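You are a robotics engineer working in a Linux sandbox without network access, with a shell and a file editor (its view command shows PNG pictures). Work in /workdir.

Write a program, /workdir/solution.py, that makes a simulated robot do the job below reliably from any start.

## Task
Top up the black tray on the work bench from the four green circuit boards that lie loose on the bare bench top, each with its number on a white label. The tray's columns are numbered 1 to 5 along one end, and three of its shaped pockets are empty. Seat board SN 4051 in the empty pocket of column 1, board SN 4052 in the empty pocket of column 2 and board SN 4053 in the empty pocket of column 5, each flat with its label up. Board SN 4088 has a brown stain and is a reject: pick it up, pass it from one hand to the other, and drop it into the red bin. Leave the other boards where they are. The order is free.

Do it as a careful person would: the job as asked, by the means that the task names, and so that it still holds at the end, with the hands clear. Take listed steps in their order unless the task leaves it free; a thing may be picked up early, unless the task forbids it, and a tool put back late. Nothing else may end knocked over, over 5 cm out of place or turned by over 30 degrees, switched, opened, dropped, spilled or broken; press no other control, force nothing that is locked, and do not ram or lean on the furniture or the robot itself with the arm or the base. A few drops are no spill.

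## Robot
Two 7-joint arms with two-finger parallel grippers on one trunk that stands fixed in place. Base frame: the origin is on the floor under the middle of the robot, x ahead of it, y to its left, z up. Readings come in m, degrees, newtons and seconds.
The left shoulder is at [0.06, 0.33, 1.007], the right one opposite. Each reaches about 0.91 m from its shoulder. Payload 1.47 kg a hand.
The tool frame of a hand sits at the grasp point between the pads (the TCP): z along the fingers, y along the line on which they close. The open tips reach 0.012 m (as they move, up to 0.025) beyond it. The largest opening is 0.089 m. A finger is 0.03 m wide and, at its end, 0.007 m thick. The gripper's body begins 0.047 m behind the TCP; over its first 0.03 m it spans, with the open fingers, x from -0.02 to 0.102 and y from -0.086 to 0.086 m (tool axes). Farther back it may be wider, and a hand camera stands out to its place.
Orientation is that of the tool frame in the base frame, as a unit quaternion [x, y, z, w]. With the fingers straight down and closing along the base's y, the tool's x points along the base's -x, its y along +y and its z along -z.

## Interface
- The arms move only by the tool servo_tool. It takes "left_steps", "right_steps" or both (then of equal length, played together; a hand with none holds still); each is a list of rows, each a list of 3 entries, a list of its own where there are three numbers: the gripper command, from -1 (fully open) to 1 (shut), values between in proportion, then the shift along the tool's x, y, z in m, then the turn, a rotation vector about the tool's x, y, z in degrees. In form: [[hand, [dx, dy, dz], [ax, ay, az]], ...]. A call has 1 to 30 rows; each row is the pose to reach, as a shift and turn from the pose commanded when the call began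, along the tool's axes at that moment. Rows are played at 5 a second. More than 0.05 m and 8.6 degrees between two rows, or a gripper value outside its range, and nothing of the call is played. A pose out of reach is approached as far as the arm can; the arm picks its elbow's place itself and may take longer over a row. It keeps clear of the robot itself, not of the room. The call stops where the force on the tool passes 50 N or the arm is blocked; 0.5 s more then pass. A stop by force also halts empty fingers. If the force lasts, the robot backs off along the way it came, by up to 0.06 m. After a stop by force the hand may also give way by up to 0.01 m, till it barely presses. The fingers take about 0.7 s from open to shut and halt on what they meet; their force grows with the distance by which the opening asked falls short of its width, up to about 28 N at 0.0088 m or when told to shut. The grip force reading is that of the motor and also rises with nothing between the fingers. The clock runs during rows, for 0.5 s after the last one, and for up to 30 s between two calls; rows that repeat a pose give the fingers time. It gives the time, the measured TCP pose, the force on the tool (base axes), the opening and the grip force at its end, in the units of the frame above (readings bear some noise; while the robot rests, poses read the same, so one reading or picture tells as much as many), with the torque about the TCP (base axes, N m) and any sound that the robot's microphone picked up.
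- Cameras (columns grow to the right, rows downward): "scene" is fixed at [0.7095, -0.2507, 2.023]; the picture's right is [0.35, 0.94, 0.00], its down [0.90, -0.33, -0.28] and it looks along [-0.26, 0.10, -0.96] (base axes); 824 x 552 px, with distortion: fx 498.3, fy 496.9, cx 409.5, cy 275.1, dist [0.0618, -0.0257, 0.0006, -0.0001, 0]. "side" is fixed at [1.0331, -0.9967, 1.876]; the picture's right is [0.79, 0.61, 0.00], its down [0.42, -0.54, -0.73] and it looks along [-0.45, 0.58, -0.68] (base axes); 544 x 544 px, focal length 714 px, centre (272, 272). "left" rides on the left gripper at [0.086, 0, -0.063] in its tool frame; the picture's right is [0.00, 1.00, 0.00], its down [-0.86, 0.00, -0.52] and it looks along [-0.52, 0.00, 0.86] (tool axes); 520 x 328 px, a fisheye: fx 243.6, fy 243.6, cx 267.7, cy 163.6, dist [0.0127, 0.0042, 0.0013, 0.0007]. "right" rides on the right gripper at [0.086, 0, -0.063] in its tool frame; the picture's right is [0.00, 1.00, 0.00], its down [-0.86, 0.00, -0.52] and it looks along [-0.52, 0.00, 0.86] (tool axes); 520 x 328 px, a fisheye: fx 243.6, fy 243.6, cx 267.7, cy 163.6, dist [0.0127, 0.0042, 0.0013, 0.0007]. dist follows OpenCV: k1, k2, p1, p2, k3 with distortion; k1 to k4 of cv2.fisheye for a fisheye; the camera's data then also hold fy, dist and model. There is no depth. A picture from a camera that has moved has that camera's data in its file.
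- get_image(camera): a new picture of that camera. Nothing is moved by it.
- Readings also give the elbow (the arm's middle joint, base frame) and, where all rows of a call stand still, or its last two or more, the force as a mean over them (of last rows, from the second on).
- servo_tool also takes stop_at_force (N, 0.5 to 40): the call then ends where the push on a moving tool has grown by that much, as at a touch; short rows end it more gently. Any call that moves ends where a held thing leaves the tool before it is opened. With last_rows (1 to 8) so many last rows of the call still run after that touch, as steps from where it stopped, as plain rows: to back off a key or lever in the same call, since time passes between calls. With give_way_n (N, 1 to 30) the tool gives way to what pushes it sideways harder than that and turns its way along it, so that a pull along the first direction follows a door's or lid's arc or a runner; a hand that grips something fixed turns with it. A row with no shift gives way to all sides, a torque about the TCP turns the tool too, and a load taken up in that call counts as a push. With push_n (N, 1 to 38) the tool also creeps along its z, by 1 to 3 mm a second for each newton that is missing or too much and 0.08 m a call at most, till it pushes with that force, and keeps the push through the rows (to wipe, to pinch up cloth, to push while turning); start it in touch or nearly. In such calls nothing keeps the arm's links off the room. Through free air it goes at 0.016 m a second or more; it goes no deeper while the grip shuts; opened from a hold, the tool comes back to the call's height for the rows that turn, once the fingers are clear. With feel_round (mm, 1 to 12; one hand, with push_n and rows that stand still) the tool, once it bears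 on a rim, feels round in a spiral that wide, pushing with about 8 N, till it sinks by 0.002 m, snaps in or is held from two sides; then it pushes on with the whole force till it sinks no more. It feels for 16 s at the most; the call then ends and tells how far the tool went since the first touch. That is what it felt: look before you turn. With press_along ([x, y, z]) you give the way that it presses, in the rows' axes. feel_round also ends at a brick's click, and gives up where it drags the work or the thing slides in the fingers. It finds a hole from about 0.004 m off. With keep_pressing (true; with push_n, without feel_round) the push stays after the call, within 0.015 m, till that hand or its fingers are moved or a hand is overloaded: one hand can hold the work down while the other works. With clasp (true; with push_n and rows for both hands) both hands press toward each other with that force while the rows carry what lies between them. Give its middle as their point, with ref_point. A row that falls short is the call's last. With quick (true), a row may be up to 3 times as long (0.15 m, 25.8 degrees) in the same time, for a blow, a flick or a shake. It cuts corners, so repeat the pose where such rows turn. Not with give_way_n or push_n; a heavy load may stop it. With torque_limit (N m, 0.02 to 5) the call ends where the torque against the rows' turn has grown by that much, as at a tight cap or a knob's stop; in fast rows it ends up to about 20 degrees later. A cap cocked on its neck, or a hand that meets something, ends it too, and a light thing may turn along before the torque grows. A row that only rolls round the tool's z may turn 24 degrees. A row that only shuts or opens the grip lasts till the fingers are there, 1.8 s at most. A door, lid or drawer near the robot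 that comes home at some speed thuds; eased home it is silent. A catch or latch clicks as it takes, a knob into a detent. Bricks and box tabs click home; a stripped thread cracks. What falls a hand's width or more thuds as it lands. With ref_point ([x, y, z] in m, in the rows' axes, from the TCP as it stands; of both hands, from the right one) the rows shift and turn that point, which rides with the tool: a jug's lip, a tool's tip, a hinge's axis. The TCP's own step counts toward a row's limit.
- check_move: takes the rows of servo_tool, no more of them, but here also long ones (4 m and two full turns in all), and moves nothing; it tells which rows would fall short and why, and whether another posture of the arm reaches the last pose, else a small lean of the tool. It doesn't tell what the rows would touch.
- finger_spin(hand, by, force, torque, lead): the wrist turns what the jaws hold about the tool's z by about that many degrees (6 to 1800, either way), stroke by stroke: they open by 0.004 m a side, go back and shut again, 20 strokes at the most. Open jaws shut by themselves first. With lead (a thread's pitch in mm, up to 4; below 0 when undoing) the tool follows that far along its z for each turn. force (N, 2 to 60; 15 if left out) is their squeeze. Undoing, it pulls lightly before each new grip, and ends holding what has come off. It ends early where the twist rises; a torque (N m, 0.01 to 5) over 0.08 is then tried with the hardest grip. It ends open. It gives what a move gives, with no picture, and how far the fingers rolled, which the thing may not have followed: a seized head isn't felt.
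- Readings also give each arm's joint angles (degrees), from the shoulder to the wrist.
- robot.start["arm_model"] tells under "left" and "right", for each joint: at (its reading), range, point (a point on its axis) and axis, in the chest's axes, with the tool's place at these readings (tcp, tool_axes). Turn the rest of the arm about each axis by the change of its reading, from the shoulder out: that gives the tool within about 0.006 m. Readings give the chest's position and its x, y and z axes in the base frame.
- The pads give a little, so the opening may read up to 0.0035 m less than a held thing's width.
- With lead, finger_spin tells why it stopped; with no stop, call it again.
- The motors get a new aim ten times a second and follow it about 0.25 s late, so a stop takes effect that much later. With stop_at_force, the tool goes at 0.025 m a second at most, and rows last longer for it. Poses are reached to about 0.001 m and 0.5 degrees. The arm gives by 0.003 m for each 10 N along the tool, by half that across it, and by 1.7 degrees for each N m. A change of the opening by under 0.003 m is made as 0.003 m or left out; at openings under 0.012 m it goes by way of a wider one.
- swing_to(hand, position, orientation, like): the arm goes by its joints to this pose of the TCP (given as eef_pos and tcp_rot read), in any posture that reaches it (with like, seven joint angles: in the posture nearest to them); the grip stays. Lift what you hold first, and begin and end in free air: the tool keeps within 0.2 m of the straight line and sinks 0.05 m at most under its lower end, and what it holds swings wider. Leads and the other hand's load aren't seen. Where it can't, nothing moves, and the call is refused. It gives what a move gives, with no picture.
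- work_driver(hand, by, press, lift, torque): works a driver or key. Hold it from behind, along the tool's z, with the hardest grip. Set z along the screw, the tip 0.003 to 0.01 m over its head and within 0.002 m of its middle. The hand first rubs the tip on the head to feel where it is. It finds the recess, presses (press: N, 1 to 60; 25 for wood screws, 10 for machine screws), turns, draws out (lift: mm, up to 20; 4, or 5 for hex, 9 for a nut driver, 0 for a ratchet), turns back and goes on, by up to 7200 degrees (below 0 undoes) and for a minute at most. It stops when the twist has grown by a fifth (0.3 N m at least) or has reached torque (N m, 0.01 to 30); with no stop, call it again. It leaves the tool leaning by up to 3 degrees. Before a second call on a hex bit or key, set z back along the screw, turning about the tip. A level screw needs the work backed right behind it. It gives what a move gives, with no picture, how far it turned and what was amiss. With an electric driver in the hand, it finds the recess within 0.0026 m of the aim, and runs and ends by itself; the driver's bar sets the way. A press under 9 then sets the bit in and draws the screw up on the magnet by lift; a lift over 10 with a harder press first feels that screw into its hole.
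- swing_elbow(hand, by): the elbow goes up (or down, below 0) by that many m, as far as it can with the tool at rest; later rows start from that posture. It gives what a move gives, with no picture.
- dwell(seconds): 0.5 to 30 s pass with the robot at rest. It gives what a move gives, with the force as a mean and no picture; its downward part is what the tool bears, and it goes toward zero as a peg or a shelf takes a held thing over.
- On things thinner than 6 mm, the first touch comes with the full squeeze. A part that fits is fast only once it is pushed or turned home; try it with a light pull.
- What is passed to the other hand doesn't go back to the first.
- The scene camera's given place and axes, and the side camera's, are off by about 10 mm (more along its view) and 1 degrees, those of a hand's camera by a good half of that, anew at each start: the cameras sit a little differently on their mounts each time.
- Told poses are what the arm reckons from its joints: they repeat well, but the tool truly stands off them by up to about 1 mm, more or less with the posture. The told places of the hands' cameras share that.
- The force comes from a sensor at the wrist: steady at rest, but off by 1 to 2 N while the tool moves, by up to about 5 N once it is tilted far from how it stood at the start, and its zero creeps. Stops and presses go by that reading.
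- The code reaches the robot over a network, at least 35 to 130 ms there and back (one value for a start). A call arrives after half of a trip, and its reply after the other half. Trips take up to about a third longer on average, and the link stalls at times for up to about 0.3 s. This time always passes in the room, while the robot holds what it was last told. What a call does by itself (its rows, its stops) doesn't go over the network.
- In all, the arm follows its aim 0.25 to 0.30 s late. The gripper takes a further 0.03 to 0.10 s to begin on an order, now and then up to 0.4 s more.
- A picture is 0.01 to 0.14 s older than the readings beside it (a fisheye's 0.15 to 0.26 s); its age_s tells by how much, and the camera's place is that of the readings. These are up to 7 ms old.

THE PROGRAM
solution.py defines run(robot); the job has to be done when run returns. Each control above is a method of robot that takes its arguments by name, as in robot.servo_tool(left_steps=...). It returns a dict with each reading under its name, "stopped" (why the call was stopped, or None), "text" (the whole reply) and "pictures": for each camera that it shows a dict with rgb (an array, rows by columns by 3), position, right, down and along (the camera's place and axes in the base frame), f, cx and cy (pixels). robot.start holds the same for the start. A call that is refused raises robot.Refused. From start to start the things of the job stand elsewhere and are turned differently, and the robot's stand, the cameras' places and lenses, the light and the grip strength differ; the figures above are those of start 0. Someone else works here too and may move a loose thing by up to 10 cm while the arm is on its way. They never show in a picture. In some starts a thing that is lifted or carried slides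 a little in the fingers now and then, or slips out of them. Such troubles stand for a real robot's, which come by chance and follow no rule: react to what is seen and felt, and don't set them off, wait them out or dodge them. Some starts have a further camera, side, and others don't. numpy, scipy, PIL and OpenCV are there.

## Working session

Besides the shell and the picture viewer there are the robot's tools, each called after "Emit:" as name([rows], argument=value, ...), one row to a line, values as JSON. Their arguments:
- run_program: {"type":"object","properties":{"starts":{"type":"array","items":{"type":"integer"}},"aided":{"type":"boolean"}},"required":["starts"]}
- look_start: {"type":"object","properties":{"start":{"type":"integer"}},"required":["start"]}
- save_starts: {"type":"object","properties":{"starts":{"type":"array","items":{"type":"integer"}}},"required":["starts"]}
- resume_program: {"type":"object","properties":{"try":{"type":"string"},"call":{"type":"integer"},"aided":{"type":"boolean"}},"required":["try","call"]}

Start 0 reads:
time_s: 0.0
left_eef_pos: [0.3757, 0.1087, 1.2153]
left_tcp_rot: [0.001, 1.0, 0.001, -0.001]
left_contact_force: [0.0, 0.0, 0.0]
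left_ft_torque: [0.0, 0.0, 0.0]
left_opening: 0.0888
left_grasp_force: 0.1
left_joint angles: [40.5, -10.9, -4.6, 87.0, -0.9, 104.0, -144.3]
left_elbow: [0.0601, 0.336, 1.305]
right_eef_pos: [0.3495, -0.1771, 1.1571]
right_tcp_rot: [0.001, 1.0, 0.0, 0.0]
right_contact_force: [0.0, 0.0, 0.0]
right_ft_torque: [0.0, 0.0, 0.0]
right_opening: 0.0888
right_grasp_force: 0.1
right_joint angles: [65.5, -30.1, -25.0, 110.1, -12.3, 97.4, -138.1]
right_elbow: [0.036, -0.4351, 1.2841]
chest position: [-0.0001, 0.0001, 1.0071]
chest axes: [[1.0, -0.0004, 0.0], [0.0004, 1.0, 0.0], [0.0, 0.0, 1.0]]
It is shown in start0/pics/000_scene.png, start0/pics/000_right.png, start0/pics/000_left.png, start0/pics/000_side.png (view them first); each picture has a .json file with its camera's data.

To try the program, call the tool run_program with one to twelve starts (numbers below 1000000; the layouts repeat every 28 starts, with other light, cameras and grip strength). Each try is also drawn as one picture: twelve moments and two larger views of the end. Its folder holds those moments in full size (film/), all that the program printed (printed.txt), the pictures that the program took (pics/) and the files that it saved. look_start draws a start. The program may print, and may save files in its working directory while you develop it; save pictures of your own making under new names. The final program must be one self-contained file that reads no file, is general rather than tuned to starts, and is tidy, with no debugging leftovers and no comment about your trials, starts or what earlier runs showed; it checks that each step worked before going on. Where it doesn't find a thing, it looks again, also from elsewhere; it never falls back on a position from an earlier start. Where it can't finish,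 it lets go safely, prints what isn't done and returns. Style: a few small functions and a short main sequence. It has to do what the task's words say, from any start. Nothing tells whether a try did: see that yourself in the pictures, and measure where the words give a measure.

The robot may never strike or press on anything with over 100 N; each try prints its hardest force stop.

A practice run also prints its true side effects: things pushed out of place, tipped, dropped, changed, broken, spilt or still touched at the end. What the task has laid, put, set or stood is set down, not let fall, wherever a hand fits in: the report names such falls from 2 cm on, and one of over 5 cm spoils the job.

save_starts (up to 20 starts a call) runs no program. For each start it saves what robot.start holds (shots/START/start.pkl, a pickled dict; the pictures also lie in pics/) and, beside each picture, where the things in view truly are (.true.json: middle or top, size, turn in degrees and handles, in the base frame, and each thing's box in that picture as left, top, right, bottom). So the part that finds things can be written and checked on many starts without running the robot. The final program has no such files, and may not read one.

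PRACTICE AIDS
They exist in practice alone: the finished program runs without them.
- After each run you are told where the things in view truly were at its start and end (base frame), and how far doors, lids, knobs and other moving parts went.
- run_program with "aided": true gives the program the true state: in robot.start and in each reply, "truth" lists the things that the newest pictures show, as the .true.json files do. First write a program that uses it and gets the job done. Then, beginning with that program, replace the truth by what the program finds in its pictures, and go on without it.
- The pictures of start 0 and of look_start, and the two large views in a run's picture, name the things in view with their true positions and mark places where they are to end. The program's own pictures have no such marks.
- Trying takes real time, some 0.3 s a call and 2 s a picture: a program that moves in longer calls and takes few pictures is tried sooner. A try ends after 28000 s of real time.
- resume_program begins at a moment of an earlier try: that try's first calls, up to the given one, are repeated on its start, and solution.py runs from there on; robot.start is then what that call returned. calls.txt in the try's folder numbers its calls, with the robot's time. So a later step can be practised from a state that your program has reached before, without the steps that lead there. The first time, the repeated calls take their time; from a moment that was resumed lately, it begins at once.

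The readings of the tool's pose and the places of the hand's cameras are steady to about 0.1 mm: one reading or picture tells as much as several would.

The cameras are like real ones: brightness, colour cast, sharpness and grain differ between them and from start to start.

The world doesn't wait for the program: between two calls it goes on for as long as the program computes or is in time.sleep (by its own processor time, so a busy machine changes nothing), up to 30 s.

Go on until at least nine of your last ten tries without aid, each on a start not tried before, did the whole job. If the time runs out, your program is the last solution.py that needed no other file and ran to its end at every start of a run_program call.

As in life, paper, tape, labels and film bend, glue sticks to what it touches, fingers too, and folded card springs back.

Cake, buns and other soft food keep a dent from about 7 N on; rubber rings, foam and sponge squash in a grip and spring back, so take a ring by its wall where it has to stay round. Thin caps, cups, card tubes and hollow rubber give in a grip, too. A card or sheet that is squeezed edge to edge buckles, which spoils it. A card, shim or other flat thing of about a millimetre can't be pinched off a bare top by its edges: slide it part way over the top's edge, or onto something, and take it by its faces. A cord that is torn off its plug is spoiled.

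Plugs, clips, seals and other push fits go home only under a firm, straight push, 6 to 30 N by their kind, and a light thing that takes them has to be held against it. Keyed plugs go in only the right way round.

```bash
cd /workdir; ls -laR . | head -50; for f in start0/pics/*.json; do echo $f; cat $f; echo; done; nproc; free -g; python3 -c "import cv2, numpy, scipy; print(cv2.__version__, numpy.__version__, scipy.__version__)"; pip list 2>/dev/null
```

```text
.:
total 16
drwxr-xr-x  4 agent agent 4096 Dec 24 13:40 .
drwxr-xr-x 22 root  root  4096 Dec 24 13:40 ..
drwxr-xr-x  2 agent agent 4096 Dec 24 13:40 pics
drwxr-xr-x  3 agent agent 4096 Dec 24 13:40 start0

./pics:
total 8
drwxr-xr-x 2 agent agent 4096 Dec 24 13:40 .
drwxr-xr-x 4 agent agent 4096 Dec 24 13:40 ..

./start0:
total 12
drwxr-xr-x 3 agent agent 4096 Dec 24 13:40 .
drwxr-xr-x 4 agent agent 4096 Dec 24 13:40 ..
drwxr-xr-x 2 agent agent 4096 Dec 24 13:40 pics

./start0/pics:
total 1732
drwxr-xr-x 2 agent agent   4096 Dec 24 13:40 .
drwxr-xr-x 3 agent agent   4096 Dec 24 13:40 ..
-rw-r--r-- 1 agent agent    269 Jan  1  1970 000_left.json
-rw-r--r-- 1 agent agent 272312 Jan  1  1970 000_left.png
-rw-r--r-- 1 agent agent    271 Jan  1  1970 000_right.json
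-rw-r--r-- 1 agent agent 256139 Jan  1  1970 000_right.png
-rw-r--r-- 1 agent agent    275 Jan  1  1970 000_scene.json
-rw-r--r-- 1 agent agent 730676 Jan  1  1970 000_scene.png
-rw-r--r-- 1 agent agent    197 Jan  1  1970 000_side.json
-rw-r--r-- 1 agent agent 479374 Jan  1  1970 000_side.png
start0/pics/000_left.json
{"position": [0.2897, 0.1096, 1.279], "right": [0.0025, 1.0, 0.0026], "down": [0.8565, -0.0035, 0.5161], "along": [0.5161, 0.0009, -0.8565], "f": 243.6, "cx": 267.7, "cy": 163.6, "fy": 243.6, "dist": [0.0127, 0.0042, 0.0013, 0.0007], "model": "fisheye", "age_s": 0.168}
start0/pics/000_right.json
{"position": [0.2637, -0.1777, 1.2212], "right": [0.0017, 1.0, 0.0017], "down": [0.8557, -0.0024, 0.5174], "along": [0.5174, 0.0005, -0.8557], "f": 243.6, "cx": 267.7, "cy": 163.6, "fy": 243.6, "dist": [0.0127, 0.0042, 0.0013, 0.0007], "model": "fisheye", "age_s": 0.251}
start0/pics/000_scene.json
{"position": [0.7095, -0.2507, 2.023], "right": [0.3488, 0.9372, 0.0], "down": [0.8992, -0.3347, -0.282], "along": [-0.2643, 0.0984, -0.9594], "f": 498.3, "cx": 409.5, "cy": 275.1, "fy": 496.9, "dist": [0.0618, -0.0257, 0.0006, -0.0001, 0], "model": "radial", "age_s": 0.081}
start0/pics/000_side.json
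{"position": [1.0331, -0.9967, 1.876], "right": [0.7927, 0.6097, 0.0], "down": [0.4166, -0.5416, -0.7302], "along": [-0.4452, 0.5788, -0.6833], "f": 713.9, "cx": 272.0, "cy": 272.0, "age_s": 0.115}
2
               total        used        free      shared  buff/cache   available
Mem:               3           0           3           0           0           3
Swap:              0           0           0
4.12.0 2.3.5 1.16.1
```

View /workdir/start0/pics/000_scene.png

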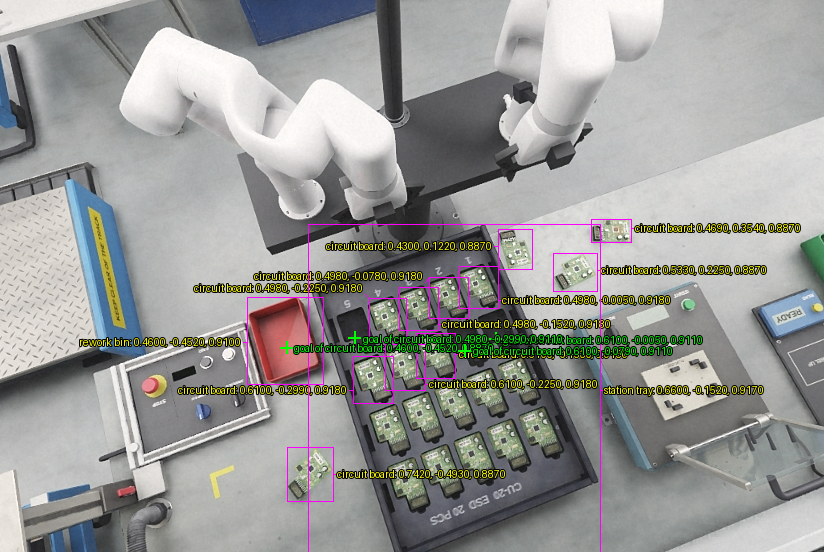

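View /workdir/start0/pics/000_right.png

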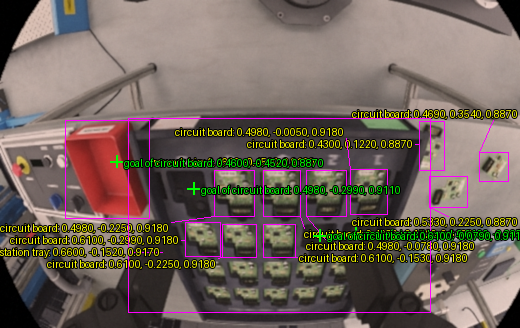

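View /workdir/start0/pics/000_left.png

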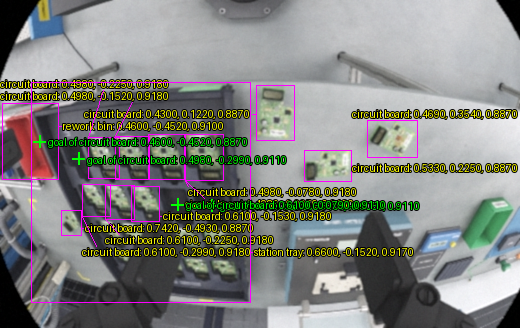

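View /workdir/start0/pics/000_side.png

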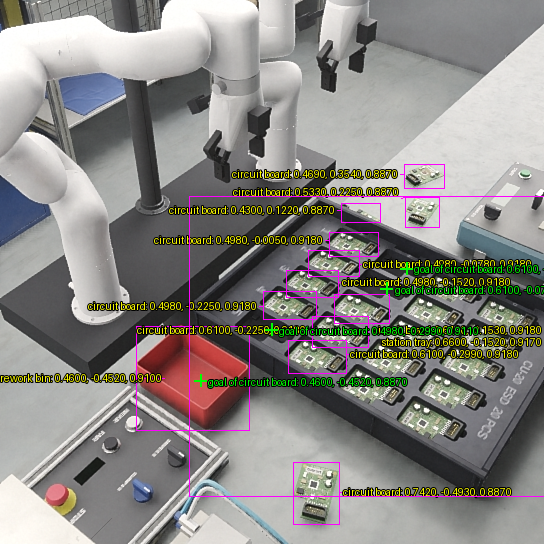

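Emit:
save_starts(starts=[0,1,2,3,4,5,6,7,8,9,10,11,12,13])

```text
shots/0: start.pkl, pics/000_scene.true.json, pics/000_right.true.json, pics/000_left.true.json, pics/000_side.true.json
shots/1: start.pkl, pics/000_scene.true.json, pics/000_right.true.json, pics/000_left.true.json, pics/000_side.true.json
shots/2: start.pkl, pics/000_scene.true.json, pics/000_right.true.json, pics/000_left.true.json, pics/000_side.true.json
shots/3: start.pkl, pics/000_scene.true.json, pics/000_right.true.json, pics/000_left.true.json, pics/000_side.true.json
shots/4: start.pkl, pics/000_scene.true.json, pics/000_right.true.json, pics/000_left.true.json, pics/000_side.true.json
shots/5: start.pkl, pics/000_scene.true.json, pics/000_right.true.json, pics/000_left.true.json, pics/000_side.true.json
shots/6: start.pkl, pics/000_scene.true.json, pics/000_right.true.json, pics/000_left.true.json, pics/000_side.true.json
shots/7: start.pkl, pics/000_scene.true.json, pics/000_right.true.json, pics/000_left.true.json, pics/000_side.true.json
shots/8: start.pkl, pics/000_scene.true.json, pics/000_right.true.json, pics/000_left.true.json, pics/000_side.true.json
shots/9: start.pkl, pics/000_scene.true.json, pics/000_right.true.json, pics/000_left.true.json, pics/000_side.true.json
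shots/10: start.pkl, pics/000_scene.true.json, pics/000_right.true.json, pics/000_left.true.json, pics/000_side.true.json
shots/11: start.pkl, pics/000_scene.true.json, pics/000_right.true.json, pics/000_left.true.json, pics/000_side.true.json
shots/12: start.pkl, pics/000_scene.true.json, pics/000_right.true.json, pics/000_left.true.json, pics/000_side.true.json
shots/13: start.pkl, pics/000_scene.true.json, pics/000_right.true.json, pics/000_left.true.json, pics/000_side.true.json
```

```bash
cd /workdir; ls shots/0 shots/0/pics; cat shots/0/pics/000_scene.true.json; echo; python3 -c "
import pickle
d=pickle.load(open('shots/0/start.pkl','rb'))
for k,v in d.items():
    if k=='pictures':
        for c,p in v.items():
            print(c,{a:(b.shape if hasattr(b,'shape') and b.ndim>1 else b) for a,b in p.items()})
    else: print(k,repr(v))
"
```

```text
shots/0:
pics
start.pkl

shots/0/pics:
000_left.json
000_left.png
000_left.true.json
000_right.json
000_right.png
000_right.true.json
000_scene.json
000_scene.png
000_scene.true.json
000_side.json
000_side.png
000_side.true.json
{"time_s": 0.0, "things": [{"name": "circuit board", "centre": [0.469, 0.354, 0.887], "size": [0.058, 0.092, 0.014], "yaw": 158.0, "tilt": 0, "foot_top_z": [0.88, 0.893], "box": [591, 219, 631, 242]}, {"name": "rework bin", "centre": [0.46, -0.452, 0.91], "size": [0.16, 0.115, 0.06], "yaw": 180.0, "tilt": 0, "foot_top_z": [0.88, 0.94], "box": [247, 297, 323, 384]}, {"name": "circuit board", "centre": [0.533, 0.225, 0.887], "size": [0.058, 0.092, 0.014], "yaw": -175.0, "tilt": 0, "foot_top_z": [0.88, 0.893], "box": [553, 253, 597, 291]}, {"name": "station tray pocket B1", "top": [0.61, -0.005, 0.911], "size": [0.063, 0.098], "yaw": -90.0}, {"name": "circuit board", "centre": [0.43, 0.122, 0.887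], "size": [0.058, 0.092, 0.014], "yaw": 83.0, "tilt": 0, "foot_top_z": [0.88, 0.893], "box": [498, 229, 532, 269]}, {"name": "station tray pocket B2", "top": [0.61, -0.079, 0.911], "size": [0.063, 0.098], "yaw": -90.0}, {"name": "circuit board", "centre": [0.742, -0.493, 0.887], "size": [0.058, 0.092, 0.014], "yaw": -159.0, "tilt": 0, "foot_top_z": [0.88, 0.893], "box": [287, 447, 333, 501]}, {"name": "station tray pocket A5", "top": [0.498, -0.299, 0.911], "size": [0.063, 0.098], "yaw": -90.0}, {"name": "circuit board", "centre": [0.498, -0.152, 0.918], "size": [0.058, 0.092, 0.014], "yaw": -91.0, "tilt": 0, "foot_top_z": [0.911, 0.924], "box": [399, 287, 438, 330]}, {"name": "circuit board", "centre": [0.498, -0.225, 0.918], "size": [0.058, 0.092, 0.014], "yaw": -90.0, "tilt": 0, "foot_top_z": [0.911, 0.924], "box": [369, 298, 406, 341]}, {"name": "circuit board", "centre": [0.498, -0.078, 0.918], "size": [0.058, 0.092, 0.014], "yaw": -91.0, "tilt": 0, "foot_top_z": [0.911, 0.924], "box": [429, 277, 468, 318]}, {"name": "circuit board", "centre": [0.498, -0.005, 0.918], "size": [0.058, 0.092, 0.014], "yaw": -90.0, "tilt": 0, "foot_top_z": [0.911, 0.924], "box": [459, 266, 498, 308]}, {"name": "circuit board", "centre": [0.61, -0.153, 0.918], "size": [0.058, 0.092, 0.014], "yaw": -90.0, "tilt": 0, "foot_top_z": [0.911, 0.924], "box": [416, 333, 455, 378]}, {"name": "circuit board", "centre": [0.61, -0.225, 0.918], "size": [0.058, 0.092, 0.014], "yaw": -90.0, "tilt": 0, "foot_top_z": [0.911, 0.924], "box": [385, 344, 425, 390]}, {"name": "circuit board", "centre": [0.61, -0.299, 0.918], "size": [0.058, 0.092, 0.014], "yaw": -89.0, "tilt": 0, "foot_top_z": [0.911, 0.924], "box": [353, 356, 393, 403]}, {"name": "station tray", "centre": [0.66, -0.152, 0.917], "size": [0.42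, 0.58, 0.075], "yaw": -90.0, "tilt": 0, "foot_top_z": [0.88, 0.955], "box": [308, 224, 600, 556]}]}
stopped None
text 'time_s: 0.0\nleft_eef_pos: [0.3757, 0.1087, 1.2153]\nleft_tcp_rot: [0.001, 1.0, 0.001, -0.001]\nleft_contact_force: [0.0, 0.0, 0.0]\nleft_ft_torque: [0.0, 0.0, 0.0]\nleft_opening: 0.0888\nleft_grasp_force: 0.1\nleft_joint angles: [40.5, -10.9, -4.6, 87.0, -0.9, 104.0, -144.3]\nleft_elbow: [0.0601, 0.336, 1.305]\nright_eef_pos: [0.3495, -0.1771, 1.1571]\nright_tcp_rot: [0.001, 1.0, 0.0, 0.0]\nright_contact_force: [0.0, 0.0, 0.0]\nright_ft_torque: [0.0, 0.0, 0.0]\nright_opening: 0.0888\nright_grasp_force: 0.1\nright_joint angles: [65.5, -30.1, -25.0, 110.1, -12.3, 97.4, -138.1]\nright_elbow: [0.036, -0.4351, 1.2841]\nchest position: [-0.0001, 0.0001, 1.0071]\nchest axes: [[1.0, -0.0004, 0.0], [0.0004, 1.0, 0.0], [0.0, 0.0, 1.0]]'
time_s 0.0
left_eef_pos [0.3757, 0.1087, 1.2153]
left_tcp_rot [0.001, 1.0, 0.001, -0.001]
left_contact_force [0.0, 0.0, 0.0]
left_ft_torque [0.0, 0.0, 0.0]
left_opening 0.0888
left_grasp_force 0.1
left_joint angles [40.5, -10.9, -4.6, 87.0, -0.9, 104.0, -144.3]
left_elbow [0.0601, 0.336, 1.305]
right_eef_pos [0.3495, -0.1771, 1.1571]
right_tcp_rot [0.001, 1.0, 0.0, 0.0]
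right_contact_force [0.0, 0.0, 0.0]
right_ft_torque [0.0, 0.0, 0.0]
right_opening 0.0888
right_grasp_force 0.1
right_joint angles [65.5, -30.1, -25.0, 110.1, -12.3, 97.4, -138.1]
right_elbow [0.036, -0.4351, 1.2841]
chest position [-0.0001, 0.0001, 1.0071]
chest axes [[1.0, -0.0004, 0.0], [0.0004, 1.0, 0.0], [0.0, 0.0, 1.0]]
scene {'position': array([ 0.7095, -0.2507,  2.023 ]), 'right': array([0.3488, 0.9372, 0.    ]), 'down': array([ 0.8992, -0.3347, -0.282 ]), 'along': array([-0.2643,  0.0984, -0.9594]), 'f': 498.3, 'cx': 409.5, 'cy': 275.1, 'fy': 496.9, 'dist': array([ 0.0618, -0.0257,  0.0006, -0.0001,  0.    ]), 'model': 'radial', 'age_s': 0.081, 'rgb': (552, 824, 3)}
right {'position': array([ 0.2637, -0.1777,  1.2212]), 'right': array([0.0017, 1.    , 0.0017]), 'down': array([ 0.8557, -0.0024,  0.5174]), 'along': array([ 5.174e-01,  5.000e-04, -8.557e-01]), 'f': 243.6, 'cx': 267.7, 'cy': 163.6, 'fy': 243.6, 'dist': array([0.0127, 0.0042, 0.0013, 0.0007]), 'model': 'fisheye', 'age_s': 0.251, 'rgb': (328, 520, 3)}
left {'position': array([0.2897, 0.1096, 1.279 ]), 'right': array([0.0025, 1.    , 0.0026]), 'down': array([ 0.8565, -0.0035,  0.5161]), 'along': array([ 0.5161,  0.0009, -0.8565]), 'f': 243.6, 'cx': 267.7, 'cy': 163.6, 'fy': 243.6, 'dist': array([0.0127, 0.0042, 0.0013, 0.0007]), 'model': 'fisheye', 'age_s': 0.168, 'rgb': (328, 520, 3)}
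side {'position': array([ 1.0331, -0.9967,  1.876 ]), 'right': array([0.7927, 0.6097, 0.    ]), 'down': array([ 0.4166, -0.5416, -0.7302]), 'along': array([-0.4452,  0.5788, -0.6833]), 'f': 713.9, 'cx': 272.0, 'cy': 272.0, 'age_s': 0.115, 'rgb': (544, 544, 3)}
arm_model {'left': {'at': [40.54, -10.91, -4.56, 86.95, -0.91, 104.02, -144.25], 'range': [[-175.0, 175.0], [-116.0, 118.0], [-175.0, 175.0], [-3.0, 181.0], [-175.0, 175.0], [-95.0, 178.0], [-175.0, 175.0]], 'point': [[0.06, 0.33, 0.0], [0.06, 0.33, 0.0], [0.0178, 0.3661, 0.2877], [0.0596, 0.3358, 0.2976], [0.3147, 0.153, 0.4552], [0.3147, 0.153, 0.4552], [0.3761, 0.1087, 0.3581]], 'axis': [[0.0, 0.0, -1.0], [0.65, 0.7599, 0.0], [0.1439, -0.1231, -0.9819], [0.5886, 0.8083, -0.0151], [-0.7867, 0.5684, -0.2407], [0.5856, 0.8106, 0.0003], [0.0012, -0.0013, 1.0]], 'slides': [False, False, False, False, False, False, False], 'tcp': [0.376, 0.1088, 0.2083], 'tool_axes': [[-1.0, 0.0017, 0.0012], [0.0017, 1.0, 0.0013], [-0.0012, 0.0013, -1.0]]}, 'right': {'at': [65.49, -30.1, -25.01, 110.08, -12.33, 97.42, -138.07], 'range': [[-175.0, 175.0], [-116.0, 118.0], [-175.0, 175.0], [-3.0, 181.0], [-175.0, 175.0], [-95.0, 178.0], [-175.0, 175.0]], 'point': [[0.06, -0.33, 0.0], [0.06, -0.33, 0.0], [-0.001, -0.4637, 0.2535], [0.0363, -0.4354, 0.2774], [0.2929, -0.2276, 0.3969], [0.2929, -0.2276, 0.3969], [0.3495, -0.1768, 0.2999]], 'axis': [[0.0, 0.0, 1.0], [-0.9099, 0.4149, 0.0], [-0.2081, -0.4563, 0.8652], [-0.6728, 0.7088, 0.212], [0.7383, 0.6619, 0.1298], [-0.6676, 0.7445, 0.0002], [0.0004, 0.0006, -1.0]], 'slides': [False, False, False, False, False, False, False], 'tcp': [0.3496, -0.1767, 0.1501], 'tool_axes': [[-1.0, 0.0009, -0.0004], [0.0009, 1.0, 0.0006], [0.0004, 0.0006, -1.0]]}}
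```

Emit:
save_starts(starts=[14,15,16,17,18,19,20,21,22,23,24,25,26,27])

```text
shots/14: start.pkl, pics/000_scene.true.json, pics/000_right.true.json, pics/000_left.true.json, pics/000_side.true.json
shots/15: start.pkl, pics/000_scene.true.json, pics/000_right.true.json, pics/000_left.true.json, pics/000_side.true.json
shots/16: start.pkl, pics/000_scene.true.json, pics/000_right.true.json, pics/000_left.true.json, pics/000_side.true.json
shots/17: start.pkl, pics/000_scene.true.json, pics/000_right.true.json, pics/000_left.true.json, pics/000_side.true.json
shots/18: start.pkl, pics/000_scene.true.json, pics/000_right.true.json, pics/000_left.true.json, pics/000_side.true.json
shots/19: start.pkl, pics/000_scene.true.json, pics/000_right.true.json, pics/000_left.true.json, pics/000_side.true.json
shots/20: start.pkl, pics/000_scene.true.json, pics/000_right.true.json, pics/000_left.true.json, pics/000_side.true.json
shots/21: start.pkl, pics/000_scene.true.json, pics/000_right.true.json, pics/000_left.true.json, pics/000_side.true.json
shots/22: start.pkl, pics/000_scene.true.json, pics/000_right.true.json, pics/000_left.true.json, pics/000_side.true.json
shots/23: start.pkl, pics/000_scene.true.json, pics/000_right.true.json, pics/000_left.true.json, pics/000_side.true.json
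shots/24: start.pkl, pics/000_scene.true.json, pics/000_right.true.json, pics/000_left.true.json, pics/000_side.true.json
shots/25: start.pkl, pics/000_scene.true.json, pics/000_right.true.json, pics/000_left.true.json, pics/000_side.true.json
shots/26: start.pkl, pics/000_scene.true.json, pics/000_right.true.json, pics/000_left.true.json, pics/000_side.true.json
shots/27: start.pkl, pics/000_scene.true.json, pics/000_right.true.json, pics/000_left.true.json, pics/000_side.true.json
```

```bash
cd /workdir; mkdir -p dev/v; cat > dev/util.py <<'E'
import pickle, json, numpy as np, cv2, glob, os
def start(n): return pickle.load(open(f'/workdir/shots/{n}/start.pkl','rb'))
def truth(n):
    out=[]
    for f in glob.glob(f'/workdir/shots/{n}/pics/*.true.json'):
        for t in json.load(open(f))['things']:
            t=dict(t); t.pop('box',None)
            if t not in out: out.append(t)
    return out
def save(name,rgb,s=1):
    if s!=1: rgb=cv2.resize(rgb,None,fx=s,fy=s,interpolation=cv2.INTER_CUBIC)
    cv2.imwrite(f'/workdir/dev/v/{name}.png',rgb[...,::-1] if rgb.ndim==3 else rgb)
def grid(ims,cols):
    h=max(i.shape[0] for i in ims); w=max(i.shape[1] for i in ims)
    rows=(len(ims)+cols-1)//cols
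    g=np.zeros((rows*h,cols*w,3),np.uint8)
    for k,i in enumerate(ims):
        if i.ndim==2: i=np.dstack([i]*3)
        g[k//cols*h:k//cols*h+i.shape[0],k%cols*w:k%cols*w+i.shape[1]]=i
    return g
E
cd dev; python3 -c "
from util import *
for n in range(28):
    s=start(n); T=truth(n)
    print(n,[ (c,s['pictures'][c]['rgb'].shape[:2]) for c in ('scene','left','right') ] if 'pictures' in s else [(c,s[c]['rgb'].shape[:2],round(s[c]['f'])) for c in ('scene','left','right','side') if c in s], s['chest position'],s['left_eef_pos'],s['right_eef_pos'])
    for t in T:
        if t['name']=='circuit board' and t['centre'][2]>[x for x in T if x['name']=='station tray'][0]['foot_top_z'][0]+0.02: continue
        print('    ',t['name'],t.get('centre',t.get('top')),t['yaw'],t['size'] if 'board' not in t['name'] and 'pocket' not in t['name'] else '')
" | cut -c1-220 | head -150
```

```text
0 [('scene', (552, 824)), ('left', (328, 520)), ('right', (328, 520))] [-0.0001, 0.0001, 1.0071] [0.3757, 0.1087, 1.2153] [0.3495, -0.1771, 1.1571]
     circuit board [0.469, 0.354, 0.887] 158.0 
     rework bin [0.46, -0.452, 0.91] 180.0 [0.16, 0.115, 0.06]
     circuit board [0.533, 0.225, 0.887] -175.0 
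     station tray pocket B1 [0.61, -0.005, 0.911] -90.0 
     circuit board [0.43, 0.122, 0.887] 83.0 
     station tray pocket B2 [0.61, -0.079, 0.911] -90.0 
     circuit board [0.742, -0.493, 0.887] -159.0 
     station tray pocket A5 [0.498, -0.299, 0.911] -90.0 
     station tray [0.66, -0.152, 0.917] -90.0 [0.42, 0.58, 0.075]
1 [('scene', (552, 824)), ('left', (328, 520)), ('right', (328, 520))] [0.0001, -0.0002, 1.0069] [0.3636, 0.1459, 1.2082] [0.3761, -0.1108, 1.2011]Traceback (most recent call last):
  File "<string>", line 7, in <module>
    if t['name']=='circuit board' and t['centre'][2]>[x for x in T if x['name']=='station tray'][0]['foot_top_z'][0]+0.02: continue
                                                     ~~~~~~~~~~~~~~~~~~~~~~~~~~~~~~~~~~~~~~~~~~~^^^
IndexError: list index out of range
```

```bash
cd /workdir/dev; python3 -c "
from util import *
for n in range(28):
    s=start(n); T=truth(n)
    p=s['pictures']
    print(n,[(c,p[c]['rgb'].shape[:2],round(p[c]['f'])) for c in p], s['chest position'],s['left_eef_pos'],s['right_eef_pos'])
    zs=min(t['centre'][2] for t in T if t['name']=='circuit board')
    for t in sorted(T,key=lambda t:t['name']):
        if t['name']=='circuit board' and t['centre'][2]>zs+0.01: continue
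        print('    ',t['name'],t.get('centre',t.get('top')),t['yaw'],t['size'] if 'board' not in t['name'] and 'pocket' not in t['name'] else '')
" | cut -c1-220
```

```text
0 [('scene', (552, 824), 498), ('right', (328, 520), 244), ('left', (328, 520), 244), ('side', (544, 544), 714)] [-0.0001, 0.0001, 1.0071] [0.3757, 0.1087, 1.2153] [0.3495, -0.1771, 1.1571]
     circuit board [0.469, 0.354, 0.887] 158.0 
     circuit board [0.533, 0.225, 0.887] -175.0 
     circuit board [0.43, 0.122, 0.887] 83.0 
     circuit board [0.742, -0.493, 0.887] -159.0 
     rework bin [0.46, -0.452, 0.91] 180.0 [0.16, 0.115, 0.06]
     station tray [0.66, -0.152, 0.917] -90.0 [0.42, 0.58, 0.075]
     station tray pocket A5 [0.498, -0.299, 0.911] -90.0 
     station tray pocket B1 [0.61, -0.005, 0.911] -90.0 
     station tray pocket B2 [0.61, -0.079, 0.911] -90.0 
1 [('scene', (552, 824), 535), ('right', (328, 520), 244), ('left', (328, 520), 244), ('side', (544, 544), 450)] [0.0001, -0.0002, 1.0069] [0.3636, 0.1459, 1.2082] [0.3761, -0.1108, 1.2011]
     circuit board [0.404, 0.585, 0.887] -14.0 
     circuit board [0.585, 0.224, 0.887] -157.0 
     circuit board [0.615, 0.356, 0.887] -34.0 
     circuit board [0.74, -0.466, 0.887] -95.0 
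     rework bin [0.443, -0.363, 0.91] 91.0 [0.16, 0.115, 0.06]
     station tray pocket A5 [0.519, -0.207, 0.911] -90.0 
     station tray pocket B1 [0.631, 0.087, 0.911] -90.0 
     station tray pocket B2 [0.631, 0.013, 0.911] -90.0 Traceback (most recent call last):
  File "<string>", line 10, in <module>
    print('    ',t['name'],t.get('centre',t.get('top')),t['yaw'],t['size'] if 'board' not in t['name'] and 'pocket' not in t['name'] else '')
                                                        ~^^^^^^^
KeyError: 'yaw'
```

```bash
cd /workdir/dev; python3 -c "
from util import *
for n in range(28):
    s=start(n); T=truth(n)
    p=s['pictures']
    print(n,[(c,p[c]['rgb'].shape[:2],round(p[c]['f'])) for c in p if c in ('scene','side')], p['scene']['position'],s['left_eef_pos'],s['right_eef_pos'])
    zs=min(t['centre'][2] for t in T if t['name']=='circuit board')
    print('   B',[(*t['centre'],t['yaw']) for t in T if t['name']=='circuit board' and t['centre'][2]<zs+0.01])
    print('   ',[(t['name'][-8:],*t.get('centre',t.get('top',[])),t.get('yaw')) for t in sorted(T,key=lambda t:t['name']) if t['name']!='circuit board'])
" | cut -c1-320; python3 -c "
from util import *
for t in truth(1): 
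    if 'yaw' not in t: print(t)"
```

```text
0 [('scene', (552, 824), 498), ('side', (544, 544), 714)] [ 0.7095 -0.2507  2.023 ] [0.3757, 0.1087, 1.2153] [0.3495, -0.1771, 1.1571]
   B [(0.469, 0.354, 0.887, 158.0), (0.533, 0.225, 0.887, -175.0), (0.43, 0.122, 0.887, 83.0), (0.742, -0.493, 0.887, -159.0)]
    [('work bin', 0.46, -0.452, 0.91, 180.0), ('ion tray', 0.66, -0.152, 0.917, -90.0), ('ocket A5', 0.498, -0.299, 0.911, -90.0), ('ocket B1', 0.61, -0.005, 0.911, -90.0), ('ocket B2', 0.61, -0.079, 0.911, -90.0)]
1 [('scene', (552, 824), 535), ('side', (544, 544), 450)] [ 0.8201 -0.0742  2.0819] [0.3636, 0.1459, 1.2082] [0.3761, -0.1108, 1.2011]
   B [(0.404, 0.585, 0.887, -14.0), (0.585, 0.224, 0.887, -157.0), (0.615, 0.356, 0.887, -34.0), (0.74, -0.466, 0.887, -95.0)]
    [('work bin', 0.443, -0.363, 0.91, 91.0), ('ocket A5', 0.519, -0.207, 0.911, -90.0), ('ocket B1', 0.631, 0.087, 0.911, -90.0), ('ocket B2', 0.631, 0.013, 0.911, -90.0), ('r switch', 0.697, 0.26, 0.966, None)]
2 [('scene', (552, 824), 591), ('side', (544, 544), 484)] [ 0.8534 -0.1007  2.0278] [0.3701, 0.1272, 1.2322] [0.3701, -0.1275, 1.1528]
   B [(0.585, 0.378, 0.887, 35.0), (0.564, 0.246, 0.887, 156.0), (0.429, 0.388, 0.887, -29.0), (0.792, -0.492, 0.887, 144.0)]
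    [('work bin', 0.46, -0.395, 0.91, -180.0), ('ion tray', 0.66, -0.095, 0.917, -90.0), ('ocket A5', 0.498, -0.242, 0.911, -90.0), ('ocket B1', 0.61, 0.052, 0.911, -90.0), ('ocket B2', 0.61, -0.021, 0.911, -90.0)]
3 [('scene', (552, 824), 406), ('side', (544, 544), 461)] [ 0.409  -0.0341  2.0978] [0.3463, 0.1832, 1.2189] [0.3738, -0.1177, 1.2165]
   B [(0.486, 0.56, 0.887, 73.0), (0.577, 0.366, 0.887, 98.0), (0.586, 0.23, 0.887, -129.0), (0.669, -0.43, 0.887, 5.0)]
    [('work bin', 0.46, -0.402, 0.91, -122.0), ('ion tray', 0.66, -0.065, 0.917, -90.0), ('ocket A5', 0.498, -0.212, 0.911, -90.0), ('ocket B1', 0.61, 0.082, 0.911, -90.0), ('ocket B2', 0.61, 0.009, 0.911, -90.0)]
4 [('scene', (552, 824), 460), ('side', (544, 544), 623)] [ 0.648  -0.3063  1.9965] [0.3661, 0.1387, 1.2266] [0.3557, -0.1636, 1.1855]
   B [(0.59, 0.502, 0.887, 115.0), (0.618, 0.39, 0.887, -75.0), (0.569, 0.179, 0.887, -52.0), (0.704, -0.391, 0.887, 24.0)]
    [('work bin', 0.51, -0.407, 0.91, 180.0), ('ocket A5', 0.548, -0.254, 0.911, -90.0), ('ocket B1', 0.66, 0.04, 0.911, -90.0), ('ocket B2', 0.66, -0.034, 0.911, -90.0)]
5 [('scene', (552, 824), 464), ('side', (544, 544), 473)] [0.4317 0.0581 2.0316] [0.379, 0.0989, 1.2319] [0.3306, -0.2092, 1.2376]
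   B [(0.44, 0.235, 0.887, -170.0), (0.47, 0.356, 0.887, 84.0), (0.548, 0.167, 0.887, -49.0), (0.708, -0.459, 0.887, 35.0)]
    [('work bin', 0.39, -0.448, 0.91, 14.0), ('ocket A5', 0.456, -0.297, 0.911, -89.0), ('ocket B1', 0.564, -0.002, 0.911, -89.0), ('ocket B2', 0.565, -0.075, 0.911, -89.0), ('r switch', 0.647, 0.21, 0.966, None)]
6 [('scene', (552, 824), 466), ('side', (544, 544), 504)] [ 0.4535 -0.2671  2.0393] [0.384, 0.0779, 1.2153] [0.3247, -0.2173, 1.2251]
   B [(0.44, 0.111, 0.887, 11.0), (0.536, 0.264, 0.887, -96.0), (0.584, 0.164, 0.887, 138.0), (0.685, -0.571, 0.887, 167.0)]
    [('work bin', 0.46, -0.485, 0.91, 180.0), ('ocket A5', 0.498, -0.332, 0.911, -90.0), ('ocket B1', 0.61, -0.038, 0.911, -90.0), ('ocket B2', 0.61, -0.112, 0.911, -90.0), ('r switch', 0.697, 0.16, 0.966, None)]
7 [('scene', (552, 824), 429), ('side', (544, 544), 418)] [ 0.6791 -0.2464  2.0486] [0.3667, 0.1368, 1.219] [0.3639, -0.1445, 1.2241]
   B [(0.475, 0.517, 0.887, -107.0), (0.561, 0.343, 0.887, -131.0), (0.559, 0.199, 0.887, 120.0), (0.757, -0.424, 0.887, -164.0)]
    [('work bin', 0.458, -0.477, 0.91, -179.0), ('ocket A5', 0.498, -0.254, 0.911, -90.0), ('ocket B1', 0.61, 0.04, 0.914, -90.0), ('ocket B2', 0.61, -0.034, 0.913, -90.0), ('r switch', 0.697, 0.16, 0.966, None)]
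8 [('scene', (552, 824), 561), ('side', (544, 544), 544)] [ 0.8016 -0.1214  2.037 ] [0.3715, 0.1233, 1.2116] [0.343, -0.1883, 1.2415]
   B [(0.515, 0.425, 0.887, 65.0), (0.608, 0.133, 0.887, 82.0), (0.556, 0.279, 0.887, -35.0), (0.796, -0.421, 0.887, -121.0)]
    [('work bin', 0.6, -0.464, 0.91, 6.0), ('ocket A5', 0.498, -0.289, 0.911, -90.0), ('ocket B1', 0.61, 0.005, 0.911, -90.0), ('ocket B2', 0.61, -0.069, 0.911, -90.0), ('r switch', 0.697, 0.21, 0.966, None)]
9 [('scene', (552, 824), 545), ('side', (544, 544), 483)] [ 0.9323 -0.1452  2.0304] [0.3791, 0.0984, 1.1735] [0.3395, -0.1956, 1.2167]
   B [(0.449, 0.451, 0.887, -103.0), (0.525, 0.303, 0.887, 65.0), (0.484, 0.138, 0.887, 42.0), (0.816, -0.48, 0.887, 123.0)]
    [('work bin', 0.46, -0.454, 0.91, 180.0), ('ocket A5', 0.498, -0.301, 0.911, -90.0), ('ocket B1', 0.61, -0.007, 0.911, -90.0), ('ocket B2', 0.61, -0.081, 0.911, -90.0), ('r switch', 0.697, 0.21, 0.966, None)]
10 [('scene', (552, 824), 501), ('side', (544, 544), 438)] [0.5934 0.1008 2.0471] [0.3629, 0.1476, 1.2258] [0.3789, -0.1012, 1.2016]
   B [(0.551, 0.429, 0.887, -26.0), (0.564, 0.28, 0.887, -169.0), (0.43, 0.38, 0.887, -84.0), (0.81, -0.345, 0.887, 133.0)]
    [('work bin', 0.443, -0.389, 0.91, 116.0), ('ion tray', 0.66, -0.067, 0.917, -90.0), ('ocket A5', 0.498, -0.214, 0.911, -90.0), ('ocket B1', 0.61, 0.08, 0.911, -90.0), ('ocket B2', 0.61, 0.006, 0.911, -90.0)]
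11 [('scene', (552, 824), 445), ('side', (544, 544), 601)] [ 0.5434 -0.1276  2.0688] [0.3643, 0.1431, 1.2261] [0.3368, -0.1999, 1.256]
   B [(0.468, 0.197, 0.887, -17.0), (0.653, 0.389, 0.887, -46.0), (0.645, 0.217, 0.887, 110.0), (0.792, -0.395, 0.887, 72.0)]
    [('work bin', 0.627, -0.484, 0.91, -6.0), ('ocket A5', 0.548, -0.263, 0.911, -90.0), ('ocket B1', 0.66, 0.031, 0.911, -90.0), ('ocket B2', 0.66, -0.043, 0.911, -90.0)]
12 [('scene', (552, 824), 638), ('side', (544, 544), 656)] [ 0.8661 -0.0616  2.0052] [0.3766, 0.1071, 1.1511] [0.3479, -0.1805, 1.2077]
   B [(0.436, 0.446, 0.887, 68.0), (0.537, 0.282, 0.887, 0.0), (0.422, 0.276, 0.887, -4.0), (0.725, -0.469, 0.887, 123.0)]
    [('work bin', 0.497, -0.44, 0.91, 1.0), ('ocket A5', 0.498, -0.293, 0.911, -90.0), ('ocket B1', 0.61, 0.001, 0.911, -90.0), ('ocket B2', 0.61, -0.073, 0.911, -90.0), ('r switch', 0.697, 0.21, 0.966, None)]
13 [('scene', (552, 824), 472), ('side', (544, 544), 493)] [ 0.4674 -0.1687  2.049 ] [0.381, 0.2634, 1.2428] [0.3817, -0.0869, 1.173]
   B [(0.466, 0.476, 0.887, -171.0), (0.573, 0.454, 0.887, -85.0), (0.583, 0.333, 0.887, 116.0), (0.778, -0.409, 0.887, 95.0)]
    [('work bin', 0.46, -0.269, 0.91, 180.0), ('ocket A5', 0.498, -0.116, 0.911, -90.0), ('ocket B1', 0.61, 0.178, 0.911, -90.0), ('ocket B2', 0.61, 0.104, 0.911, -90.0), ('r button', 0.444, -0.38, 0.904, None)]
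14 [('scene', (552, 824), 388), ('side', (544, 544), 430)] [0.4447 0.2856 2.1162] [0.3607, 0.1538, 1.2145] [0.3741, -0.1156, 1.2043]
   B [(0.438, 0.568, 0.887, 61.0), (0.588, 0.33, 0.887, 7.0), (0.481, 0.248, 0.887, 167.0), (0.759, -0.469, 0.887, 50.0)]
    [('work bin', 0.549, -0.455, 0.91, 170.0), ('ion tray', 0.66, -0.052, 0.919, -90.0), ('ocket A5', 0.498, -0.199, 0.911, -90.0), ('ocket B1', 0.61, 0.095, 0.914, -90.0), ('ocket B2', 0.61, 0.021, 0.913, -90.0)]
15 [('scene', (552, 824), 603), ('side', (544, 544), 471)] [0.6702 0.084  2.0244] [0.3156, 0.0562, 1.2536] [0.3311, -0.2094, 1.1581]
   B [(0.539, 0.313, 0.887, 122.0), (0.574, 0.184, 0.887, 30.0), (0.426, 0.06, 0.887, -74.0), (0.674, -0.585, 0.887, -137.0)]
    [('work bin', 0.46, -0.521, 0.91, 180.0), ('ion tray', 0.66, -0.224, 0.917, -90.0), ('ocket A5', 0.498, -0.371, 0.911, -90.0), ('ocket B1', 0.61, -0.077, 0.911, -90.0), ('ocket B2', 0.61, -0.151, 0.911, -90.0)]
16 [('scene', (552, 824), 483), ('side', (544, 544), 408)] [ 0.7899 -0.3025  2.0735] [0.3762, 0.1088, 1.1942] [0.3461, -0.1841, 1.1613]
   B [(0.527, 0.404, 0.887, 94.0), (0.533, 0.244, 0.887, 36.0), (0.471, 0.132, 0.887, 94.0), (0.661, -0.668, 0.887, -57.0)]
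    [('work bin', 0.534, -0.449, 0.91, 166.0), ('ocket A5', 0.498, -0.285, 0.911, -90.0), ('ocket B1', 0.61, 0.009, 0.911, -90.0), ('ocket B2', 0.61, -0.065, 0.911, -90.0), ('r switch', 0.697, 0.21, 0.966, None)]
17 [('scene', (552, 824), 606), ('side', (544, 544), 486)] [0.6477 0.144  2.0667] [0.345, 0.1857, 1.2204] [0.3511, -0.1739, 1.219]
   B [(0.487, 0.512, 0.887, -115.0), (0.544, 0.361, 0.887, -106.0), (0.597, 0.203, 0.887, 151.0), (0.671, -0.353, 0.887, -105.0)]
    [('work bin', 0.508, -0.426, 0.91, -61.0), ('ocket A5', 0.498, -0.222, 0.911, -90.0), ('ocket B1', 0.61, 0.072, 0.911, -90.0), ('ocket B2', 0.61, -0.002, 0.911, -90.0), ('r switch', 0.697, 0.21, 0.966, None)]
18 [('scene', (552, 824), 588), ('side', (544, 544), 586)] [ 0.7359 -0.0999  2.0641] [0.3659, 0.1415, 1.1611] [0.3559, -0.1625, 1.1677]
   B [(0.505, 0.478, 0.887, 80.0), (0.605, 0.177, 0.887, -176.0), (0.499, 0.339, 0.887, -159.0), (0.744, -0.462, 0.887, 2.0)]
    [('work bin', 0.51, -0.437, 0.91, -180.0), ('ocket A5', 0.548, -0.284, 0.911, -90.0), ('ocket B1', 0.66, 0.01, 0.911, -90.0), ('ocket B2', 0.66, -0.063, 0.911, -90.0), ('r switch', 0.747, 0.21, 0.966, None)]
19 [('scene', (552, 824), 398), ('side', (544, 544), 491)] [ 0.4284 -0.293   2.0512] [0.3852, 0.0711, 1.1638] [0.3016, -0.2506, 1.1796]
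   B [(0.513, 0.263, 0.887, 82.0), (0.592, 0.093, 0.887, -173.0), (0.476, 0.093, 0.887, -164.0), (0.776, -0.597, 0.887, 87.0)]
    [('work bin', 0.46, -0.52, 0.91, 180.0), ('ocket A5', 0.498, -0.367, 0.911, -90.0), ('ocket B1', 0.61, -0.073, 0.911, -90.0), ('ocket B2', 0.61, -0.147, 0.911, -90.0), ('r switch', 0.697, 0.16, 0.966, None)]
20 [('scene', (552, 824), 436), ('side', (544, 544), 456)] [0.6804 0.0291 2.0444] [0.2656, 0.3785, 1.2417] [0.327, -0.3303, 1.2295]
   B [(0.147, 0.544, 0.887, -47.0), (0.23, 0.644, 0.887, 26.0), (0.165, 0.421, 0.887, -24.0), (0.899, 0.279, 0.887, 25.0)]
    [('work bin', 0.607, 0.044, 0.91, -135.0), ('ion tray', 0.536, 0.397, 0.917, -45.0), ('ocket A5', 0.525, 0.178, 0.911, -45.0), ('ocket B1', 0.396, 0.465, 0.911, -45.0), ('ocket B2', 0.448, 0.413, 0.911, -45.0), ('r switch', 0.309, 0.677, 0.966, None)]
21 [('scene', (552, 824), 364), ('side', (544, 544), 408)] [ 0.4907 -0.093   2.0879] [0.3346, 0.204, 1.2507] [0.3723, -0.1218, 1.1715]
   B [(0.557, 0.587, 0.887, -8.0), (0.596, 0.358, 0.887, 176.0), (0.434, 0.264, 0.887, 164.0), (0.774, -0.312, 0.887, 129.0)]
    [('work bin', 0.523, -0.382, 0.91, -139.0), ('ion tray', 0.66, -0.023, 0.917, -90.0), ('ocket A5', 0.498, -0.17, 0.911, -90.0), ('ocket B1', 0.61, 0.124, 0.911, -90.0), ('ocket B2', 0.61, 0.05, 0.911, -90.0)]
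22 [('scene', (552, 824), 429), ('side', (544, 544), 507)] [ 0.6568 -0.4057  2.0559] [0.3798, 0.094, 1.2221] [0.3266, -0.2158, 1.2577]
   B [(0.432, 0.337, 0.887, 38.0), (0.557, 0.194, 0.887, 13.0), (0.434, 0.142, 0.887, -82.0), (0.78, -0.565, 0.887, -40.0)]
    [('work bin', 0.479, -0.447, 0.91, -1.0), ('ocket A5', 0.498, -0.303, 0.911, -90.0), ('ocket B1', 0.61, -0.009, 0.911, -90.0), ('ocket B2', 0.61, -0.083, 0.911, -90.0), ('r switch', 0.697, 0.21, 0.966, None)]
23 [('scene', (552, 824), 622), ('side', (544, 544), 506)] [0.7458 0.0941 2.0209] [0.3557, 0.1625, 1.1669] [0.3589, -0.156, 1.2001]
   B [(0.47, 0.4, 0.887, 122.0), (0.644, 0.266, 0.887, -169.0), (0.54, 0.22, 0.887, -110.0), (0.796, -0.408, 0.887, 24.0)]
    [('work bin', 0.515, -0.405, 0.91, 177.0), ('ocket A5', 0.548, -0.223, 0.911, -90.0), ('ocket B1', 0.66, 0.071, 0.911, -90.0), ('ocket B2', 0.66, -0.003, 0.911, -90.0), ('r switch', 0.747, 0.21, 0.966, None)]
24 [('scene', (552, 824), 517), ('side', (544, 544), 611)] [ 0.553  -0.0914  2.0608] [0.3451, 0.1868, 1.2233] [0.3603, -0.1536, 1.2079]
   B [(0.446, 0.47, 0.887, 122.0), (0.574, 0.373, 0.887, 124.0), (0.514, 0.214, 0.887, 99.0), (0.739, -0.427, 0.887, 110.0)]
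    [('work bin', 0.445, -0.403, 0.91, 24.0), ('ocket A5', 0.498, -0.197, 0.911, -90.0), ('ocket B1', 0.61, 0.097, 0.914, -90.0), ('ocket B2', 0.61, 0.023, 0.913, -90.0), ('r switch', 0.697, 0.21, 0.966, None)]
25 [('scene', (552, 824), 595), ('side', (544, 544), 594)] [ 0.8578 -0.1503  2.021 ] [0.3696, 0.1296, 1.199] [0.3269, -0.2159, 1.2516]
   B [(0.632, 0.438, 0.887, 11.0), (0.519, 0.171, 0.887, -128.0), (0.417, 0.172, 0.887, 1.0), (0.671, -0.523, 0.887, -83.0)]
    [('work bin', 0.508, -0.486, 0.91, -171.0), ('ocket A5', 0.498, -0.253, 0.911, -90.0), ('ocket B1', 0.61, 0.041, 0.914, -90.0), ('ocket B2', 0.61, -0.033, 0.913, -90.0), ('r switch', 0.697, 0.16, 0.966, None)]
26 [('scene', (552, 824), 436), ('side', (544, 544), 461)] [ 0.7647 -0.251   2.0424] [0.348, 0.1791, 1.2146] [0.3667, -0.1368, 1.2166]
   B [(0.491, 0.499, 0.887, 31.0), (0.563, 0.287, 0.887, -167.0), (0.446, 0.276, 0.887, -41.0), (0.774, -0.467, 0.887, 101.0)]
    [('work bin', 0.46, -0.399, 0.91, 180.0), ('ion tray', 0.66, -0.099, 0.917, -90.0), ('ocket A5', 0.498, -0.246, 0.911, -90.0), ('ocket B1', 0.61, 0.048, 0.911, -90.0), ('ocket B2', 0.61, -0.026, 0.911, -90.0)]
27 [('scene', (552, 824), 487), ('side', (544, 544), 475)] [ 0.614  -0.1334  2.083 ] [0.3801, 0.0941, 1.203] [0.3455, -0.1845, 1.1693]
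   B [(0.471, 0.398, 0.887, 115.0), (0.623, 0.242, 0.887, 161.0), (0.488, 0.27, 0.887, 15.0), (0.83, -0.504, 0.887, -104.0)]
    [('work bin', 0.495, -0.458, 0.91, -177.0), ('ocket A5', 0.548, -0.311, 0.911, -90.0), ('ocket B1', 0.66, -0.017, 0.911, -90.0), ('ocket B2', 0.66, -0.091, 0.911, -90.0)]
{'name': 'tester power switch', 'centre': [0.697, 0.26, 0.966], 'handles': [[0.697, 0.26, 0.973]], 'moves': 'turns', 'axis': [0.0, 0.0, -1.0], 'pivot': [0.697, 0.26, 0.955], 'now': 0.0, 'shut_open': [0.0, 90.0]}
```

```bash
cd /workdir/dev; python3 -c "
from util import *
for k in range(7):
    save(f'sc{k}',grid([start(n)['pictures']['scene']['rgb'] for n in range(4*k,4*k+4)],2))
save('a',start(0)['pictures']['scene']['rgb'][200:552,230:680],3.5)
"
```

```text
(no output)
```

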